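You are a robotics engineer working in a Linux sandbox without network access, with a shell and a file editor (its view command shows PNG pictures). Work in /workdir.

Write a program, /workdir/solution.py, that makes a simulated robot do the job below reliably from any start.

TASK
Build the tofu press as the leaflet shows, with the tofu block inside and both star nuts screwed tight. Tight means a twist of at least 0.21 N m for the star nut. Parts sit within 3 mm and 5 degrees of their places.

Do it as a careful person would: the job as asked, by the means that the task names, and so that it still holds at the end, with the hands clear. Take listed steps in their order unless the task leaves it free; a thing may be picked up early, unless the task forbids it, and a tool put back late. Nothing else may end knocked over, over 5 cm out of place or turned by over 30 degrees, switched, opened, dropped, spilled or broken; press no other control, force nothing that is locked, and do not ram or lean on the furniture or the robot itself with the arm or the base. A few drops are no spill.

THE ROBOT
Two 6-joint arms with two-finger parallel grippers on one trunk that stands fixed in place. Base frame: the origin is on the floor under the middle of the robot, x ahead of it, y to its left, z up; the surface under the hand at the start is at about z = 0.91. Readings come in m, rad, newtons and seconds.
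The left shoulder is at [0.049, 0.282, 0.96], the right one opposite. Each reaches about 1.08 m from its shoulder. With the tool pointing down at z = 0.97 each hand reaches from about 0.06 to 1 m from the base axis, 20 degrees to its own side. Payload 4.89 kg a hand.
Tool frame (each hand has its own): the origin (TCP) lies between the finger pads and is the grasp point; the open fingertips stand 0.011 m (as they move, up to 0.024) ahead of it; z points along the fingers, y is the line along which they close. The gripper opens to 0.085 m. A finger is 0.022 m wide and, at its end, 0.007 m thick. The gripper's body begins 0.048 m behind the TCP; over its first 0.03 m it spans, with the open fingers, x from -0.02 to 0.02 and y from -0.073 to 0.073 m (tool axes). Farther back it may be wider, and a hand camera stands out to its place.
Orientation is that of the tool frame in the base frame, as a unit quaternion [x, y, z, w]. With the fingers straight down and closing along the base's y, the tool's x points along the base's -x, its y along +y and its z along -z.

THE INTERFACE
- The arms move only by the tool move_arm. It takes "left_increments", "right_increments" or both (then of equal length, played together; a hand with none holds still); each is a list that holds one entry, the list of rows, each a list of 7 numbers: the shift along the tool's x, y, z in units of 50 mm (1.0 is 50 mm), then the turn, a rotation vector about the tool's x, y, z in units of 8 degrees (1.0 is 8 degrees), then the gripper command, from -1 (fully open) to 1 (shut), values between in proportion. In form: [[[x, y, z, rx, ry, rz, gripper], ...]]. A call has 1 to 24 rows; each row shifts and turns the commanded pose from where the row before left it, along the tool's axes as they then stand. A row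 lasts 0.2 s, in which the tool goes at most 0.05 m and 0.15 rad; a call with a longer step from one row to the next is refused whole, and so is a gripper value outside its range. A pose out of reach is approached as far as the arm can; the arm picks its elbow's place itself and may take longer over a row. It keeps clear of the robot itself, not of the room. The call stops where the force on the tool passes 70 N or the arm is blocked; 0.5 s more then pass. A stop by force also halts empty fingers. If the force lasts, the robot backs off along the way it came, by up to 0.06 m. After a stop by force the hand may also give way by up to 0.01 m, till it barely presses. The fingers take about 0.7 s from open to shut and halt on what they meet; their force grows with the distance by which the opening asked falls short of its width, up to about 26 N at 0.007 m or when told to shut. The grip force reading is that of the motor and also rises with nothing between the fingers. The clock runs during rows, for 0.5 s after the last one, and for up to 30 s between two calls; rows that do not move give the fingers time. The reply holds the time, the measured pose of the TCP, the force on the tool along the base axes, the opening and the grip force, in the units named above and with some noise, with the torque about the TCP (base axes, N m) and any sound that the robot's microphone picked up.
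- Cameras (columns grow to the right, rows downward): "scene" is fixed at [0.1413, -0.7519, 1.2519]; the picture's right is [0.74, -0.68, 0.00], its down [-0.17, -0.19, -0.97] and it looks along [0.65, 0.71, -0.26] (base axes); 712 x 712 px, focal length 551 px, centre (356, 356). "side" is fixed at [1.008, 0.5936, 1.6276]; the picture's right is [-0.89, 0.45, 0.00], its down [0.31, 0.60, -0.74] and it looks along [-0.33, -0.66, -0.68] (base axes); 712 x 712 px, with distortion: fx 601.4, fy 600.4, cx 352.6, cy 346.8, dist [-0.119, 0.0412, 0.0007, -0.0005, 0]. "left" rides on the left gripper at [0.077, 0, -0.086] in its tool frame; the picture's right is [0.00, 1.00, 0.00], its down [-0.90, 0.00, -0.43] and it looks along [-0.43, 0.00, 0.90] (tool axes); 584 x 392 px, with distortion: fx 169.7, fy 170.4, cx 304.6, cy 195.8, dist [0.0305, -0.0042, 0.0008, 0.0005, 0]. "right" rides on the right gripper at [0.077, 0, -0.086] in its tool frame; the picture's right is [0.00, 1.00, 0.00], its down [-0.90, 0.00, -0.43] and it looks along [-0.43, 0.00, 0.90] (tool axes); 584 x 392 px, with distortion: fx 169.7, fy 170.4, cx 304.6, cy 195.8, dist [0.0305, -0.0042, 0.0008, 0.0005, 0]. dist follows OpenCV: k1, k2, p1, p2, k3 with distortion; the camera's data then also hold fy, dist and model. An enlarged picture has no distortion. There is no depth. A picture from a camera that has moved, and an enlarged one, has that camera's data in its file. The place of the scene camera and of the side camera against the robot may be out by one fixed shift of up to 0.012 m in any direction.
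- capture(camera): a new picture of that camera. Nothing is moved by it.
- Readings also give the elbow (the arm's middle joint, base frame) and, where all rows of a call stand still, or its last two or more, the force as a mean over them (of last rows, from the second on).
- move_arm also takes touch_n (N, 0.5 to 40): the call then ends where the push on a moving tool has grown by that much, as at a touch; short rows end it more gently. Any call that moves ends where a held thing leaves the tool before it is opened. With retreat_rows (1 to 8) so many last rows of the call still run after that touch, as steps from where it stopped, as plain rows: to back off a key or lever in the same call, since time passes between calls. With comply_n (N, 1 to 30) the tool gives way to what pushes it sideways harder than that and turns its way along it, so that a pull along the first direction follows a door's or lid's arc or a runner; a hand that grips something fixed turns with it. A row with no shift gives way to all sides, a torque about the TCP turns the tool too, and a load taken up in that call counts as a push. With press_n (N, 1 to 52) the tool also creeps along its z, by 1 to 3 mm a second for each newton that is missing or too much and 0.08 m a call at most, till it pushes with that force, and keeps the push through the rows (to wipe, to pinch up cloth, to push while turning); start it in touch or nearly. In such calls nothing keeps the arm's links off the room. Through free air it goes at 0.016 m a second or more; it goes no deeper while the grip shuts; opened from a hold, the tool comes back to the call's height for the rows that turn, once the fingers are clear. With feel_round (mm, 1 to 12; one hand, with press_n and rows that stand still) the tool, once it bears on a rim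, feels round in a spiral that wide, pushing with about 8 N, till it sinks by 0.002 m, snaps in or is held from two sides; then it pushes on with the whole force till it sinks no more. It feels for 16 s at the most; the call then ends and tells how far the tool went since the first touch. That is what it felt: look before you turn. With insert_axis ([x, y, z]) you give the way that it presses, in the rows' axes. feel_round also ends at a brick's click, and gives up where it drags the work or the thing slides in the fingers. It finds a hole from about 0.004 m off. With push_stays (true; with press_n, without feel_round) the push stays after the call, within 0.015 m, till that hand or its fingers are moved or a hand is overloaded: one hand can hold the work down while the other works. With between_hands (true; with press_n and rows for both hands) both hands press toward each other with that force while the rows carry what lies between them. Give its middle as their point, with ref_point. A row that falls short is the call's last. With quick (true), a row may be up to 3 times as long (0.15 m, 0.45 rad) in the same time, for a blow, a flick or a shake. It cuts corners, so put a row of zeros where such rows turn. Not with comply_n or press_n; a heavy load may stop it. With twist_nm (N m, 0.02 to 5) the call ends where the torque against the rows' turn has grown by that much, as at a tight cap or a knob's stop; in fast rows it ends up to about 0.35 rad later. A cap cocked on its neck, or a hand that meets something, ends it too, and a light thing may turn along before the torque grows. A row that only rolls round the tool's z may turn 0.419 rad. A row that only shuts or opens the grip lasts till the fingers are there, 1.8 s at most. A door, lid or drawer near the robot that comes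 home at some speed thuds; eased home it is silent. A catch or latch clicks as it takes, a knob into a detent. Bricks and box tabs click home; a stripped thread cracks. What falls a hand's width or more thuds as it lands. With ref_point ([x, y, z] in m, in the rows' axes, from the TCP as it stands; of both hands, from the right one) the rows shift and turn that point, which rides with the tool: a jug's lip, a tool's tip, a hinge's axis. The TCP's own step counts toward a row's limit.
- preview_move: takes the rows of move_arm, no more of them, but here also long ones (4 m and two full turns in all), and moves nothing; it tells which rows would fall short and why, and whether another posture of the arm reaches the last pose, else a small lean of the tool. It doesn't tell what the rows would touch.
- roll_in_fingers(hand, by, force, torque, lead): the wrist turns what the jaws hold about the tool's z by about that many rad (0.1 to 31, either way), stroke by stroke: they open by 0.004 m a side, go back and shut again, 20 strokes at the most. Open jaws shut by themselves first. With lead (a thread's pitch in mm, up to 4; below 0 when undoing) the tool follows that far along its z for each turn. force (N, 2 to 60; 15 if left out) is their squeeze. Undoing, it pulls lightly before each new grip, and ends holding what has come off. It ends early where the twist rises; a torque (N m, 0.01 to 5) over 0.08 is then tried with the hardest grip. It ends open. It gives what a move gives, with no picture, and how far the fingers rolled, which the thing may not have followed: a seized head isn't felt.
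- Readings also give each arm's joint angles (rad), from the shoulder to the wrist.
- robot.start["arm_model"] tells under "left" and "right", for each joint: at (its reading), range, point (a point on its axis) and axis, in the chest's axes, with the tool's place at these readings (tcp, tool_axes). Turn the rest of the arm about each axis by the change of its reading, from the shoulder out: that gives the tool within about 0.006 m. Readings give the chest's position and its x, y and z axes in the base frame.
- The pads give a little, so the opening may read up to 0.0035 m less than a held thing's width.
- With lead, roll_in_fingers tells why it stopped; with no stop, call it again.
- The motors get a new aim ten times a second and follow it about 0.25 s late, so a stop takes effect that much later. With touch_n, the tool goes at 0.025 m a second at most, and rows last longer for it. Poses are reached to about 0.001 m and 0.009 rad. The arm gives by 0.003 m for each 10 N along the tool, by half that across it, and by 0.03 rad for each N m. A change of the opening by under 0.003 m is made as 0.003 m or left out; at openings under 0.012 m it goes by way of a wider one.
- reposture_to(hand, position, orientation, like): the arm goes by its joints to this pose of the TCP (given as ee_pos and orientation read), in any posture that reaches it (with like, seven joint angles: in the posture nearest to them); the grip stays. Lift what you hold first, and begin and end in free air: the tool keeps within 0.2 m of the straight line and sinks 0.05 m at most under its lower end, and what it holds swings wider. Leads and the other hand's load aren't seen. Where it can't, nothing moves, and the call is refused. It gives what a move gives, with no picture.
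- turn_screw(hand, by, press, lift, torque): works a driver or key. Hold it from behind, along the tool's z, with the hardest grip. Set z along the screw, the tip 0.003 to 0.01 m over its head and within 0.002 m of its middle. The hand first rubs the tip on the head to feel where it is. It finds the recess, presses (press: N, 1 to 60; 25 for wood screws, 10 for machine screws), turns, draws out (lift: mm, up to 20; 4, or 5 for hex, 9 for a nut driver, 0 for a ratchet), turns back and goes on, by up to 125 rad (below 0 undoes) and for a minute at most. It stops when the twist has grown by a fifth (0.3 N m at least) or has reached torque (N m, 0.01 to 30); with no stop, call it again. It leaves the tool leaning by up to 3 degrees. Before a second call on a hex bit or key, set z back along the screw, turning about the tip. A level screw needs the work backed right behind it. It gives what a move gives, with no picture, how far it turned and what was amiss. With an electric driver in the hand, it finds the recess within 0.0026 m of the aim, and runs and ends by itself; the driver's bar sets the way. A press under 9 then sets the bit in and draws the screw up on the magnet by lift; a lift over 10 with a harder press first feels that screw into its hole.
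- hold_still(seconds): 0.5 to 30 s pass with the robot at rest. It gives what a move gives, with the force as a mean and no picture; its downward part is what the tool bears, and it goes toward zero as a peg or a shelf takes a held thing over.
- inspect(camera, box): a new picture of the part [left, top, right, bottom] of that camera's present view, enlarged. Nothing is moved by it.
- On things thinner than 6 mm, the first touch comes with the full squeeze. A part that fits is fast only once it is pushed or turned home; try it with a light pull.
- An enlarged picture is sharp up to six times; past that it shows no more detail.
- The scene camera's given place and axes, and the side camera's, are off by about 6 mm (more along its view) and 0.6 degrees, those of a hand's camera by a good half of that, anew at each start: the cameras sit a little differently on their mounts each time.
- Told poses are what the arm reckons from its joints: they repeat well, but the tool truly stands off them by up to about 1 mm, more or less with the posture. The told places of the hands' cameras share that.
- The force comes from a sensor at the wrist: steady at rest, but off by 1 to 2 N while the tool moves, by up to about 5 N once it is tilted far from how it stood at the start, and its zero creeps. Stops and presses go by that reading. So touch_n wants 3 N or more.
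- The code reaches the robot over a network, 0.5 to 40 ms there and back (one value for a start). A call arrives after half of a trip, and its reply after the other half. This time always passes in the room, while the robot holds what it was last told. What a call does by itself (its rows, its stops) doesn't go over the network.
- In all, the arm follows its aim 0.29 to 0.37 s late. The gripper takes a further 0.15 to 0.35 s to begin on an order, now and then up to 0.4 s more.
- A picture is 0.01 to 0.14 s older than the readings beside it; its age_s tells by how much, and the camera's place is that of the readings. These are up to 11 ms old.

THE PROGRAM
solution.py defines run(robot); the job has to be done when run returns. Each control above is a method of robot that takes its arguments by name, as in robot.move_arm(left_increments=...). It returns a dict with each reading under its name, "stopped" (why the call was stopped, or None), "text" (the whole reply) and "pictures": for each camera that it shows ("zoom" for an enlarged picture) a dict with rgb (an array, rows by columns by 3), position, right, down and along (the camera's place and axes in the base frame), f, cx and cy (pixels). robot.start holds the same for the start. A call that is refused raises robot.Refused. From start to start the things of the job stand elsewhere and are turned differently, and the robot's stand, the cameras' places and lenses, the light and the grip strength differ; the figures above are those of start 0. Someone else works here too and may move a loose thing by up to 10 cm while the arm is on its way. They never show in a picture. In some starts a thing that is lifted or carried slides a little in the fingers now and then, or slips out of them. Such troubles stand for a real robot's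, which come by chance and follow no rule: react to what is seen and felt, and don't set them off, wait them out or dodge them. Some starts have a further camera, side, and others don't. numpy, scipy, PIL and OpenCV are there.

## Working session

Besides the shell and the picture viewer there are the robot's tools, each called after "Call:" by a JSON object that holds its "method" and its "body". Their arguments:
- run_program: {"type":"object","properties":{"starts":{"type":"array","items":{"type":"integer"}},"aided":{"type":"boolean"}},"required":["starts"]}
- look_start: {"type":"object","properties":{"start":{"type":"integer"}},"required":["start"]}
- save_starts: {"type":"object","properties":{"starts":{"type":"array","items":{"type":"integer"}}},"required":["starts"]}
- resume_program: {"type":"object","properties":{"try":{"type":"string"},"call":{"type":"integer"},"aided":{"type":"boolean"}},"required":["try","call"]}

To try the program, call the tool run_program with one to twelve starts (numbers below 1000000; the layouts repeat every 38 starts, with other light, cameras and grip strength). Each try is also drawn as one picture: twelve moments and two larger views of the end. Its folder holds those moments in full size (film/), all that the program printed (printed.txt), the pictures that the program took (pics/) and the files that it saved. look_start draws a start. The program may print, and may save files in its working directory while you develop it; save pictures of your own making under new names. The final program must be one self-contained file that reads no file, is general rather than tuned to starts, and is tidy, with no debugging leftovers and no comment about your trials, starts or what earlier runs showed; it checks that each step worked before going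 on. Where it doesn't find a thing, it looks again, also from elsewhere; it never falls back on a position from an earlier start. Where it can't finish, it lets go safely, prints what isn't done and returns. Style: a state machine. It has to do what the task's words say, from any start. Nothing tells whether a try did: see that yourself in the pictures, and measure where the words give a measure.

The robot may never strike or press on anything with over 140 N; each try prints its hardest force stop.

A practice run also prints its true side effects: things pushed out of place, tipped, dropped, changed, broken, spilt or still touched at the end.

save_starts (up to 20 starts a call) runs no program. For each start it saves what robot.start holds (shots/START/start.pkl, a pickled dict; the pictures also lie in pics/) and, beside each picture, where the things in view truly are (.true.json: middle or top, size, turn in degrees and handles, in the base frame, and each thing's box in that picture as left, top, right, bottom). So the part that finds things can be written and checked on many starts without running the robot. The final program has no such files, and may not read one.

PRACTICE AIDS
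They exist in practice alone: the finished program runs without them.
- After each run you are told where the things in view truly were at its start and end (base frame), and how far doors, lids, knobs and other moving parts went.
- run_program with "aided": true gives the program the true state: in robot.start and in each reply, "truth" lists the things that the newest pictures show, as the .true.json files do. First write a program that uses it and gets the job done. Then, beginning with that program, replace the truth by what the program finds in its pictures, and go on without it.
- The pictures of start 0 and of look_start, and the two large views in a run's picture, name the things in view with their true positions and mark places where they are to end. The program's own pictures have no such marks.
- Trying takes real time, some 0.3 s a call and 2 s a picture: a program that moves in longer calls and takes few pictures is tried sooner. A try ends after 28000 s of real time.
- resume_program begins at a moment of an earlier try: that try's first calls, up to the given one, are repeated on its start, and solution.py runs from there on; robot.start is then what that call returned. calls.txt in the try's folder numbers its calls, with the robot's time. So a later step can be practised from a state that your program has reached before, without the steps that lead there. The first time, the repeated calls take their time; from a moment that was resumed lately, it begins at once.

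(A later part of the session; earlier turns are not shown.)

```bash
cd /workdir; cat src/f_plan.py; cat src/e_scene.py
```

```text
from e_scene import *  # build:drop


# ---------------------------------------------------------------------------
# Choosing how to take hold
# ---------------------------------------------------------------------------

HOVER = 3.5 * MM
OPEN_BY, RELEASE_BY = 12 * MM, 6 * MM
STAND_OFF = 30 * MM
STEEPEST = 56 * DEG
HANDS_APART = 3 * MM

Hold = collections.namedtuple("Hold", "cost arm tool width opening")
Plan = collections.namedtuple("Plan", "cost arm tool width opening seat")
Pull = collections.namedtuple("Pull", "cost thing handle hold step angle")
Drag = collections.namedtuple("Drag", "cost arm tool step")
Rescue = collections.namedtuple("Rescue", "cost first second meeting")


def holds(kind, arms):
    """The ways to hold a kind of part: the tool's pose in the part's frame, at a cost."""
    grip = kind.grip
    for arm, spin, offset, tilt in itertools.product(arms, kind.turns, grip.offsets, grip.tilts):
        tool = (spin @ shift(offset * MM, 0, grip.height * MM) @ downward(0, tilt * DEG)
                @ shift(z=-fingertip(grip.width * MM)))
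        cost = grip.offsets.index(offset) + grip.tilts.index(tilt) + 3 * arms.index(arm)
        yield Hold(cost, arm, tool, grip.width * MM, grip.width * MM + OPEN_BY)


def pinches(kind, arms):
    """All ways to get a kind of part between the pads, from any side."""
    middle = shift(*kind.middle)
    plain = [Faces(middle @ spin, kind.grip.width) for spin in kind.turns[:len(kind.turns) // 2]]
    plain.append(Faces(middle @ turn(x=math.pi / 2), kind.size[2] / MM))
    for faces, angle in itertools.product(plain + kind.faces, range(0, 360, 15)):
        frame, width, room = faces.frame @ turn(y=angle * DEG), faces.width * MM, min(faces.room * MM, OPEN_BY)
        x, y, z = apply(inv(frame), kind.shape.point).T
        for offset in np.array([0, -15, 15, -30, 30, -42, 42]) * MM:
            pads = [z[(np.abs(x - offset) < 7 * MM) & (np.abs(y - side * width / 2) < 1.1 * MM)] for side in (-1, 1)]
            for depth, cost in ((14, 0), (8.5, 1), (6, 3)) if min(map(len, pads)) else ():
                tool = frame @ shift(offset, 0, max(map(min, pads)) + depth * MM - fingertip(width))
                cost += abs(offset) / (15 * MM) + (OPEN_BY - room) / (1.5 * MM)
                if clearance(kind.shape.point, hand_shape(width + 3 * MM).boxes_at(tool)) > 0.6 * MM:
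                    for arm, spin in itertools.product(arms, (turn(), turn(z=math.pi))):
                        yield Hold(cost, arm, tool @ spin, width, width + room)


def backed(kind, hold, margin):
    """The tool's pose in the part's frame, drawn back from a hold till the fingertips are clear by the margin."""
    x, _, z = apply(inv(hold.tool), kind.shape.point).T
    return hold.tool @ shift(z=z[np.abs(x) < 15 * MM].min() - fingertip(hold.width) - margin)


def lean(T):
    """How far a tool is from pointing straight down."""
    return math.acos(np.clip(-T[2, 2], -1, 1))


def first_lift(kind):
    """How far a part has to go straight up to come free."""
    return kind.size[2] + 6 * MM if kind in (LONG, SHORT) else 20 * MM


def lowest_carry(kind):
    """How far down on the base the fingers can take a part: those that it fills the mould with stay outside."""
    seat = kind.seats[0][2, 3]
    return max(seat, (WALL_TOP + 2 - kind.grip.height) * MM) if kind in (GRID, TOFU) else seat


def at_seat(kind, plan, base):
    """The tool's pose at which a plan lets go of the part."""
    return base @ shift(z=lowest_carry(kind) - plan.seat[2, 3]) @ plan.seat @ plan.tool


def cheapest(options):
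    return sorted((option for option in options if option.cost < math.inf), key=lambda option: option.cost)


def dearer(option, cost):
    return option._replace(cost=option.cost + cost)


def slid(pull, share=1.0):
    """The move that a thing has made after this share of a pull."""
    return about(pull.thing.pose[:3, 3], shift(*pull.step * share) @ turn(z=pull.angle * share))


class Planner:
    """Picks an arm and a hold that reach and keep the hand clear, both where a part is and where it goes."""

    def __init__(self, scene, arms):
        self.scene, self.shoulders = scene, np.array([arm.shoulder for arm in arms])
        self.kit = self.fore = None
        self.random, self.whim = np.random.default_rng(0), 0

    def note_kit(self):
        """Nothing unknown stands between the robot and the parts that were seen."""
        points = np.vstack([part.points for part in self.scene.parts if part.kind is not SCALE])
        self.kit, self.fore = hull(points), hull(np.vstack([points, self.shoulders]))

    def reach_cost(self, arm, T, lift):
        slack = min(arm.kinematics.slack(T), arm.kinematics.slack(shift(z=lift) @ T))
        return max(0.0, 30 * MM - slack) / (8 * MM) if slack > 6 * MM else math.inf

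    def room_cost(self, arm, T, gap, points):
        """The cost of the hand standing at a pose, from what it comes near."""
        if not arm.kinematics.allows(T, 0):
            return math.inf
        boxes = hand_shape(gap).boxes_at(T)
        corners = lattice(boxes)
        room = clearance(points[np.linalg.norm(points - T[:3, 3], axis=1) < 0.2], boxes)
        if room < 0 or corners[:, 2].min() < COUNTER + MM:
            return math.inf
        beyond = outside(self.fore, corners[corners[:, 2] < TRANSIT])
        return max(0.0, 5 * MM - room) / MM + max(0.0, beyond - 25 * MM) / (5 * MM) + self.whim * self.random.random()

    def seat_cost(self, kind, plan, base, points):
        return self.room_cost(plan.arm, at_seat(kind, plan, base), plan.width + RELEASE_BY, points)

    def placings(self, part, seats, arms, base):
        """The plans whose arm reaches the seat with the base at this pose, the cheapest first."""
        kind, plans = part.kind, []
        for hold, (rank, seat) in itertools.product(holds(kind, arms), enumerate(seats)):
            for plan in (Plan(*hold, seat @ spin) for spin in kind.turns):
                lift = kind.entry + 2 * HOVER - lowest_carry(kind)
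                plans.append(dearer(plan, 3 * rank + self.reach_cost(plan.arm, at_seat(kind, plan, base), lift)))
        return cheapest(plans)

    def plan(self, part, seats, arms, moved=None, move=np.eye(4)):
        """The best plan for a part, or None. The rack or the base may be thought of as moved."""
        base = self.scene.first(BASE)
        place = (move if moved is base else np.eye(4)) @ base.pose
        start = (move if moved and moved is part.carrier else np.eye(4)) @ part.pose
        points = np.vstack([apply(move, other.points) if moved and moved in (other, other.carrier) else other.points
                            for other in self.scene.others(part)])
        plans = [dearer(plan, self.reach_cost(plan.arm, start @ plan.tool, first_lift(part.kind)))
                 for plan in self.placings(part, seats, arms, place) if lean(start @ plan.tool) < STEEPEST]
        best = Plan(math.inf, *[None] * 5)
        for plan in cheapest(plans):
            if plan.cost >= best.cost:
                break
            cost = plan.cost + self.seat_cost(part.kind, plan, place, points)
            if cost < best.cost:
                rolls = [plan.arm.kinematics.roll(T) for T in (start @ plan.tool, at_seat(part.kind, plan, place))]
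                cost += self.room_cost(plan.arm, start @ plan.tool, plan.opening, points) + np.ptp(rolls) / 3
            if cost < best.cost:
                best = plan._replace(cost=cost)
        return best if best.arm else None

    def pull(self, part, seats, arms):
        """The least slide of the rack or the base that gives a plan for the part, or None."""
        things = [self.scene.first(BASE)] + ([part.carrier] if part.carrier else [])
        pulls = []
        for thing in things:
            toward = self.shoulders.mean(0) - thing.pose[:3, 3]
            angles = (0, -12, 12, -24, 24) if thing.kind is RACK else (0,)
            for swing, length, angle in itertools.product(range(-60, 61, 20), (15, 25, 35, 44), angles):
                step = turn(z=swing * DEG)[:3, :3] @ unit(toward * [1, 1, 0]) * length * MM
                pulls.append(Pull((length + abs(angle)) / 6, thing, None, None, step, angle * DEG))
        best = Pull(math.inf, *[None] * 5)
        for pull in cheapest(pulls):
            if pull.cost >= best.cost:
                break
            if not self.can_slide(pull):
                continue
            plan = self.plan(part, seats, arms, pull.thing, slid(pull))
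            if plan and pull.cost + plan.cost < best.cost:
                handle, hold = self.handle(pull, arms)
                if handle:
                    best = pull._replace(cost=pull.cost + plan.cost, handle=handle, hold=hold)
        return best if best.thing else None

    def can_slide(self, pull):
        """Whether a slide stays near the thing's first place, off the other parts and within the kit."""
        thing = pull.thing
        total = slid(pull) @ thing.pose
        if norm((total - thing.home)[:2, 3]) > 45 * MM or abs(heading(inv(thing.home) @ total)) > 25 * DEG:
            return False
        outline = [(thing.pose, thing.kind.size / 2)]
        points = self.scene.points(thing) * [1, 1, 0] + COUNTER * UP
        least = min(clearance(points, outline), 3 * MM)
        return (all(clearance(apply(inv(slid(pull, share)), points), outline) >= least for share in (0.3, 0.6, 1))
                and outside(self.fore, apply(slid(pull), lattice(outline))) < 8 * MM)

    def handle(self, pull, arms):
        """The part by which a thing is best slid, and the hold on it."""
        thing = pull.thing
        handles = self.scene.riders(thing, BAR) or [thing] if thing.kind is BASE else self.scene.riders(thing)
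        best = (math.inf, None, None)
        for handle in handles:
            points = np.vstack([part.points for part in self.scene.parts if part is not handle])
            for hold in holds(handle.kind, arms):
                T = handle.pose @ hold.tool
                cost = (hold.cost + norm((T - thing.pose)[:2, 3]) / (20 * MM)
                        + self.reach_cost(hold.arm, T, 40 * MM) + self.reach_cost(hold.arm, slid(pull) @ T, 40 * MM))
                if cost < best[0] and abs(hold.arm.kinematics.roll(T)) + abs(pull.angle) < 2.85:
                    cost += self.room_cost(hold.arm, T, hold.opening, points)
                    best = (cost, handle, hold) if cost < best[0] else best
        return best[1:]

    def setting(self, part, hold):
        """The cost of setting a held part down upright at its home, and the tool's pose for it."""
        points = self.scene.points(part)
        options = [(math.inf, None)]
        if clearance(points, part.kind.shape.boxes_at(shift(z=2 * MM) @ part.home)) > -MM:
            for T in (part.home @ spin @ hold.tool for spin in part.kind.turns):
                if lean(T) < STEEPEST:
                    cost = lean(T) / (12 * DEG) + self.reach_cost(hold.arm, T, 30 * MM)
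                    options.append((cost + self.room_cost(hold.arm, T, hold.width + RELEASE_BY, points), T))
        return min(options, key=lambda option: option[0])

    def pickings(self, part, arms):
        """The pinches that get at a part as it lies, the cheapest first."""
        kind, options = part.kind, []
        points, relief = self.scene.points(part), Relief(self.scene.boxes(part))
        for hold in pinches(kind, arms):
            T, gap = part.pose @ hold.tool, hold.opening
            cost = lean(T) / (12 * DEG) + self.reach_cost(hold.arm, T, 25 * MM) if lean(T) < STEEPEST else math.inf
            if cost < math.inf and relief.gap(lattice(hand_shape(gap).boxes_at(T), (-1, 0, 1))) > 1.2 * MM:
                cost += self.room_cost(hold.arm, T, gap, points)
                cost += self.room_cost(hold.arm, part.pose @ backed(kind, hold, STAND_OFF), gap, points) / 4
                options.append(dearer(hold, cost))
        return cheapest(options)

    def rescue(self, part, seats, arms):
        """How to right a part that lies wrong: by setting it down upright, or by handing it to the other hand."""
        kind, points, base = part.kind, self.scene.points(part), self.scene.first(BASE).pose
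        firsts = self.pickings(part, arms)
        if kind in (LONG, SHORT):
            options = []
            seconds = [dearer(plan, self.seat_cost(kind, plan, base, points))
                       for plan in self.placings(part, seats, arms, base)]
        else:
            options = [Rescue(hold.cost + self.setting(part, hold)[0], hold, None, None) for hold in firsts]
            seconds = [dearer(hold, 8 + self.setting(part, hold)[0]) for hold in holds(kind, arms)]
        best = min(options + [Rescue(math.inf, None, None, None)], key=lambda option: option.cost)
        pairs = [Rescue(first.cost + second.cost + 30 * max(0.0, -first.tool[:3, 2] @ second.tool[:3, 2]) ** 3,
                        first, second, None)
                 for first, second in itertools.product(firsts, seconds) if first.arm is not second.arm]
        for pair in cheapest(pairs)[:6000]:
            if pair.cost >= best.cost - 1:
                break
            pair = dearer(pair, self.crowding(kind, pair.first, pair.second))
            if pair.cost < best.cost - 1:
                best = min([best] + self.meetings(pair), key=lambda option: option.cost)
        return best if best.cost < math.inf else None

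    @staticmethod
    def crowding(kind, first, second):
        """The cost of two hands holding one part, from how near they come to each other."""
        giver = hand_shape((first.width + first.opening) / 2).boxes_at(first.tool)
        room = math.inf
        for gap, tool in ((second.width, second.tool), (second.opening, backed(kind, second, 0))):
            taker = hand_shape(gap).boxes_at(tool)
            for a, b in ((giver, taker), (taker, giver)):
                room = min(room, clearance(lattice(a, (-1, 0, 1)), b))
                if room < HANDS_APART:
                    return math.inf
        return max(0.0, 15 * MM - room) / (2 * MM)

    def meetings(self, pair):
        """The rescue with the best pose of the part for its hand-over, over the middle of the kit; or nothing."""
        giver, taker = pair.first, pair.second
        across = unit(giver.tool[:3, 2] - taker.tool[:3, 2])
        down = giver.tool[:3, 2] + taker.tool[:3, 2] + 0.01 * taker.tool[:3, 0]
        down = unit(down - across * (down @ across))
        frame = pose((giver.tool + taker.tool)[:3, 3] / 2, np.stack([across, np.cross(down, across), down], 1))
        middle = np.mean([self.scene.first(kind).home[:3, 3] for kind in (BASE, TOFU, LID)], 0)
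        way = math.atan2(*(taker.arm.shoulder - giver.arm.shoulder)[1::-1])
        for swing, roll in sorted(itertools.product((0, 20, -20, 40, -40), (0, 20, -20, 45, -45)), key=norm):
            T = shift(*middle[:2], TRANSIT + 20 * MM) @ downward(way + swing * DEG) @ turn(x=roll * DEG) @ inv(frame)
            stances = [(hold.arm.kinematics, T @ hold.tool) for hold in (giver, taker)]
            if all(joints.allows(tool, 40 * MM) and abs(joints.roll(tool)) < 2.8 for joints, tool in stances):
                return [pair._replace(cost=pair.cost + norm((swing, roll)) / 20, meeting=T)]
        return []

    def drag(self, part, arms):
        """Where to press on a part that the fingers can't get at, and the slide that gives it most room; or None."""
        points, boxes = self.scene.points(part), part.kind.shape.boxes_at(part.pose)
        middle, outline = apply(part.pose, part.kind.middle), part.points[::4]
        beside = points[points[:, 2] > outline[:, 2].min() + 3 * MM]
        tree, relief = cKDTree(beside[:, :2]), Relief(self.scene.boxes(part))
        jam = min(relief.gap(outline), 0) - 2 * MM
        slides = []
        for way, length in itertools.product(np.c_[circle(1, 16), np.zeros(16)], np.arange(0, 91, 15) * MM):
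            step = way * length
            if (all(relief.gap(outline + share * step) > jam for share in (0.25, 0.5, 0.75, 1))
                    and outside(self.kit, [middle + step]) <= max(outside(self.kit, [middle]), 5 * MM)):
                room = min(tree.query(outline[:, :2] + step[:2])[0].min(), 25 * MM)
                slides.append(Drag((length / 8 - room) / MM + 3 * self.whim * self.random.random(), None, None, step))
        top = middle - Relief(boxes).gap(middle[None]) * UP
        for slide in cheapest(slides)[:12]:
            options = []
            for arm, azimuth, tilt in itertools.product(arms, range(0, 360, 30), (0, 20, 35)):
                T = shift(*top) @ downward(azimuth * DEG, tilt * DEG) @ shift(z=-fingertip(0))
                cost = sum(self.reach_cost(arm, U, 30 * MM) + self.room_cost(arm, U, 0, beside[beside[:, 2] > top[2]])
                           for U in (T, shift(*slide.step) @ T))
                options.append(Drag(cost + tilt / 10, arm, T, slide.step))
            if cheapest(options):
                return cheapest(options)[0]
        return None
from c_xsearch import *  # build:drop
from d_arm import *  # build:drop


# ---------------------------------------------------------------------------
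# What is known of the things on the counter
# ---------------------------------------------------------------------------

class Part:
    """A thing that rests on the counter or rides on a carrier: the base, the rack or an arm.

    Its home is where it was first seen. One that has fallen keeps the views that tell how it lies.
    """

    def __init__(self, kind, T, carrier=None):
        self.kind = kind
        self.put(T, carrier)
        self.origin = (carrier, self.local)

    def put(self, T, carrier, views=()):
        self.carrier, self.views = carrier, list(views)
        self.local = inv(carrier.pose) @ T if carrier else T

    @property
    def pose(self):
        return self.carrier.pose @ self.local if self.carrier else self.local

    @property
    def home(self):
        carrier, local = self.origin
        return carrier.pose @ local if carrier else local

    @property
    def points(self):
        return apply(self.pose, self.kind.shape.point)


def on_counter(T):
    return shift(*T[:2, 3], COUNTER) @ turn(z=heading(T))


def racked_boards():
    """The boards that a full rack holds, with their poses in it."""
    return [(kind, shift(0, y * MM, RACK_FLOOR * MM)) for kind in (LONG, SHORT) for y in RACK_SLOTS[kind.name]]


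def loaded(kind, riders):
    shape = Shape().join(kind.shape, np.eye(4))
    for rider, local in riders:
        shape.join(rider.shape, local)
    return shape


class Scene:
    """All parts that have been found, and the ways to find them in a view."""

    def __init__(self):
        self.parts = []

    def first(self, kind):
        return next((part for part in self.parts if part.kind is kind), None)

    def missing(self, kinds):
        return [kind for kind in kinds if sum(part.kind is kind for part in self.parts) < max(1, len(kind.seats))]

    def riders(self, carrier, kind=None):
        return [part for part in self.parts if part.carrier is carrier and kind in (None, part.kind)]

    def loose(self, kind):
        return [part for part in self.parts
                if part.kind is kind and (part.carrier is None or part.carrier is self.first(RACK))]

    def shape(self, part):
        return loaded(part.kind, [(rider.kind, rider.local) for rider in self.riders(part)])

    def others(self, part):
        return [other for other in self.parts if part is None or part not in (other, other.carrier)]

    def boxes(self, without=None):
        return [box for part in self.others(without) for box in part.kind.shape.boxes_at(part.pose)]

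    def points(self, without=None):
        return np.vstack([part.points for part in self.others(without)] or [np.zeros((0, 3))])

    def measure(self, views, part, reach, sigma=FLAT, **options):
        """Fit a part and its riders to the views, starting from where it is believed to be."""
        return fit(views, self.shape(part), part.pose, self.boxes(part), reach, sigma, **options)

    def gone(self, view, part):
        """Whether the view shows the place of a part, and the part is not there."""
        result = self.measure([view], part, 6 * MM)
        return result.seen > 0.3 and result.firm < 0.75 * part.kind.proof

    def scan(self, view, kinds):
        """Look all over the view for these kinds, and move or add the parts that it shows."""
        sightings = []
        for kind in kinds:
            known = self.first(kind) if kind in (BASE, RACK) else None
            shape = self.shape(known) if known else loaded(kind, racked_boards() if kind is RACK else [])
            rest = shift(z=COUNTER + (DISH_FLOOR * MM if kind is TOFU else 0))
            reach = 6 * MM if kind.seats else 12 * MM
            for guess in candidates(view, shape, rest, kind.colours, 2 * math.pi if known else kind.period, 4):
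                ways = [guess, guess @ turn(z=math.pi)] if known or kind is RACK else [guess]
                result = max((fit([view], shape, T, reach=reach) for T in ways
                              if not known or T[:3, 0] @ known.pose[:3, 0] >= 0), key=lambda result: result.support)
                if (result.support > kind.proof and result.firm > 0.7 * kind.proof and result.seen > 0.6
                        and view.tint(shape, result.pose, [], kind.colours) > 0.3):
                    sightings.append((result.support, kind, result.pose))
        fresh = []
        for _, kind, T in sorted(sightings, key=lambda sighting: -sighting[0]):
            ways = {part: norm((part.pose - T)[:2, 3]) for part in self.loose(kind) if part not in fresh}
            stale = [part for part, way in ways.items() if way < 25 * MM or self.gone(view, part)]
            taken = [box for part in self.parts if part not in stale and part.carrier not in stale
                     for box in part.kind.shape.boxes_at(part.pose)]
            if clearance(lattice(kind.shape.boxes_at(T), (-0.8, -0.4, 0, 0.4, 0.8)), taken) < -MM:
                continue
            if stale:
                nearest = min(stale, key=ways.get)
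                nearest.origin = nearest.origin if ways[nearest] < 25 * MM else (None, T)
                nearest.put(T, None)
                fresh.append(nearest)
            elif self.missing([kind]):
                fresh.append(self.add(kind, T))
        return fresh

    def add(self, kind, T):
        part = Part(kind, T)
        self.parts.append(part)
        if kind is RACK:
            self.parts += [Part(board, T @ local, part) for board, local in racked_boards()]
        if kind is TOFU:
            self.parts.append(Part(DISH, on_counter(T)))
        return part


# ---------------------------------------------------------------------------
# The cameras
# ---------------------------------------------------------------------------

def told_pose(picture):
    axes = np.stack([picture["right"], picture["down"], picture["along"]], 1)
    return pose(picture["position"], Rotation.from_matrix(axes).as_matrix())


class Camera:
    def __init__(self, robot, name):
        picture = robot.start["pictures"][name]
        self.robot, self.name, self.told = robot, name, told_pose(picture)
        self.f, self.centre = picture["f"], np.array([picture["cx"], picture["cy"]])
        self.size = np.array(np.shape(picture["rgb"])[1::-1])

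    def zoom(self, T, points, margin):
        """An enlarged picture that frames the points, the camera standing at this pose."""
        local = apply(inv(T), points)
        pixels = (local[:, :2] / np.maximum(local[:, 2:], 20 * MM) * self.f + self.centre).clip(0, self.size)
        half = np.minimum(np.maximum(np.ptp(pixels, axis=0) / 2 + margin, self.size / 12 + 1), self.size / 2)
        middle = ((pixels.min(0) + pixels.max(0)) / 2).clip(half, self.size - half)
        box = np.r_[middle - half, middle + half].astype(int).tolist()
        return self.robot.inspect(camera=self.name, box=box)["pictures"]["zoom"]


class FixedCamera(Camera):
    """The scene camera. It is brought into line with a thing that a hand's camera has placed."""

    ERROR = np.r_[[12 * MM] * 3, [0.7 * DEG] * 3]

    def __init__(self, robot):
        super().__init__(robot, "scene")
        self.pose, self.aligned = self.told, False

    def look(self, points, blinds):
        return View(self.zoom(self.pose, points, 8 if self.aligned else 25), self.pose, blinds)

    def align(self, view, shape, T, boxes):
        """Move the view's camera so that it shows the shape at this pose. Tells whether that worked."""
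        pivot = pose(30 * MM * UP, (inv(T) @ view.camera)[:3, :3])
        if self.aligned:
            result = fit([view], shape, T, boxes, 3 * MM, self.ERROR / 6, pivot)
        else:
            starts = [shift(*view.camera[:3, 2] * depth * MM) @ T for depth in (-12, 0, 12)]
            rough = [fit([view], shape, start, boxes, 25 * MM, self.ERROR, pivot).pose for start in starts]
            result = max((fit([view], shape, start, boxes, 3 * MM, self.ERROR, pivot) for start in rough),
                         key=lambda result: result.support)
        view.camera = T @ inv(result.pose) @ view.camera
        self.aligned = result.support > 0.5 and result.seen > 0.3
        self.pose = view.camera if self.aligned else self.told
        return self.aligned


class HandCamera(Camera):
    """A hand's camera and what has been learnt of how it truly sits on its mount."""

    MOUNT_ERROR = np.r_[[3 * MM] * 3, [0.4 * DEG] * 3]
    ARM_ERROR = np.r_[[0.3 * MM] * 3, [0.05 * DEG] * 3]

    def __init__(self, arm):
        super().__init__(arm.robot, arm.side)
        self.arm, self.calibrated = arm, False
        self.nominal = self.mount = inv(arm.pose) @ self.told

    def look(self, points, margin=8):
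        """An enlarged view of those of the points that the hand does not hide."""
        camera = self.arm.pose @ self.mount
        shown = ~hidden(points, camera[:3, 3], self.arm.boxes)
        picture = self.zoom(camera, points[shown] if shown.any() else points, margin)
        camera = told_pose(picture) @ inv(self.nominal) @ self.mount
        return View(picture, camera, self.arm.boxes)

    def vantage(self, target, distance, azimuth):
        """A tool pose in reach from which the camera looks at the target, as steeply as it can."""
        outward = unit((target - self.arm.shoulder) * [1, 1, 0])
        for lean in np.arange(0, 46, 7.5) * DEG:
            T = turn(*np.cross(outward, UP) * lean) @ downward(azimuth)
            T[:3, 3] = target - T[:3, :3] @ (self.mount[:3, 3] + distance * UP)
            T[2, 3] = max(T[2, 3], TRANSIT)
            if self.arm.kinematics.allows(T, 15 * MM):
                return T
        return None

    def calibrate(self, views, shape, T, boxes):
        """Learn the mount from views of one resting thing. Tells that thing's pose."""
        tools = [view.camera @ inv(self.mount) for view in views]
        for reach in (22 * MM, 12 * MM, 6 * MM, 2 * MM, 1 * MM):
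            sightings = []
            for view, tool in zip(views, tools):
                view.camera = tool @ self.mount
                result = fit([view], shape, T, boxes, reach, LOOSE)
                if result.support > 0.35:
                    spread = np.linalg.inv(result.information + np.diag(LOOSE ** -2)) + np.diag(self.ARM_ERROR ** 2)
                    sightings.append((tool, inv(view.camera) @ result.pose, np.linalg.cholesky(np.linalg.inv(spread))))
            if len(sightings) < 2:
                raise Trouble(f"the {self.arm.side} camera could not be calibrated")

            def solution(p, start=T):
                return self.nominal @ twist(p[:6] * self.MOUNT_ERROR), start @ shift(*p[6:8]) @ turn(z=p[8])

            def residuals(p):
                mount, T = solution(p)
                return np.concatenate([p[:6]] + [untwist(inv(T) @ tool @ mount @ seen) @ root
                                                 for tool, seen, root in sightings])

            self.mount, T = solution(least_squares(residuals, np.zeros(9), x_scale="jac", loss="soft_l1").x)
        if any(fit([view], shape, T, boxes, MM, FLAT / 200).firm < 0.35 for view in views):
            raise Trouble("the views of the base do not agree")
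        self.calibrated = True
        return T
```

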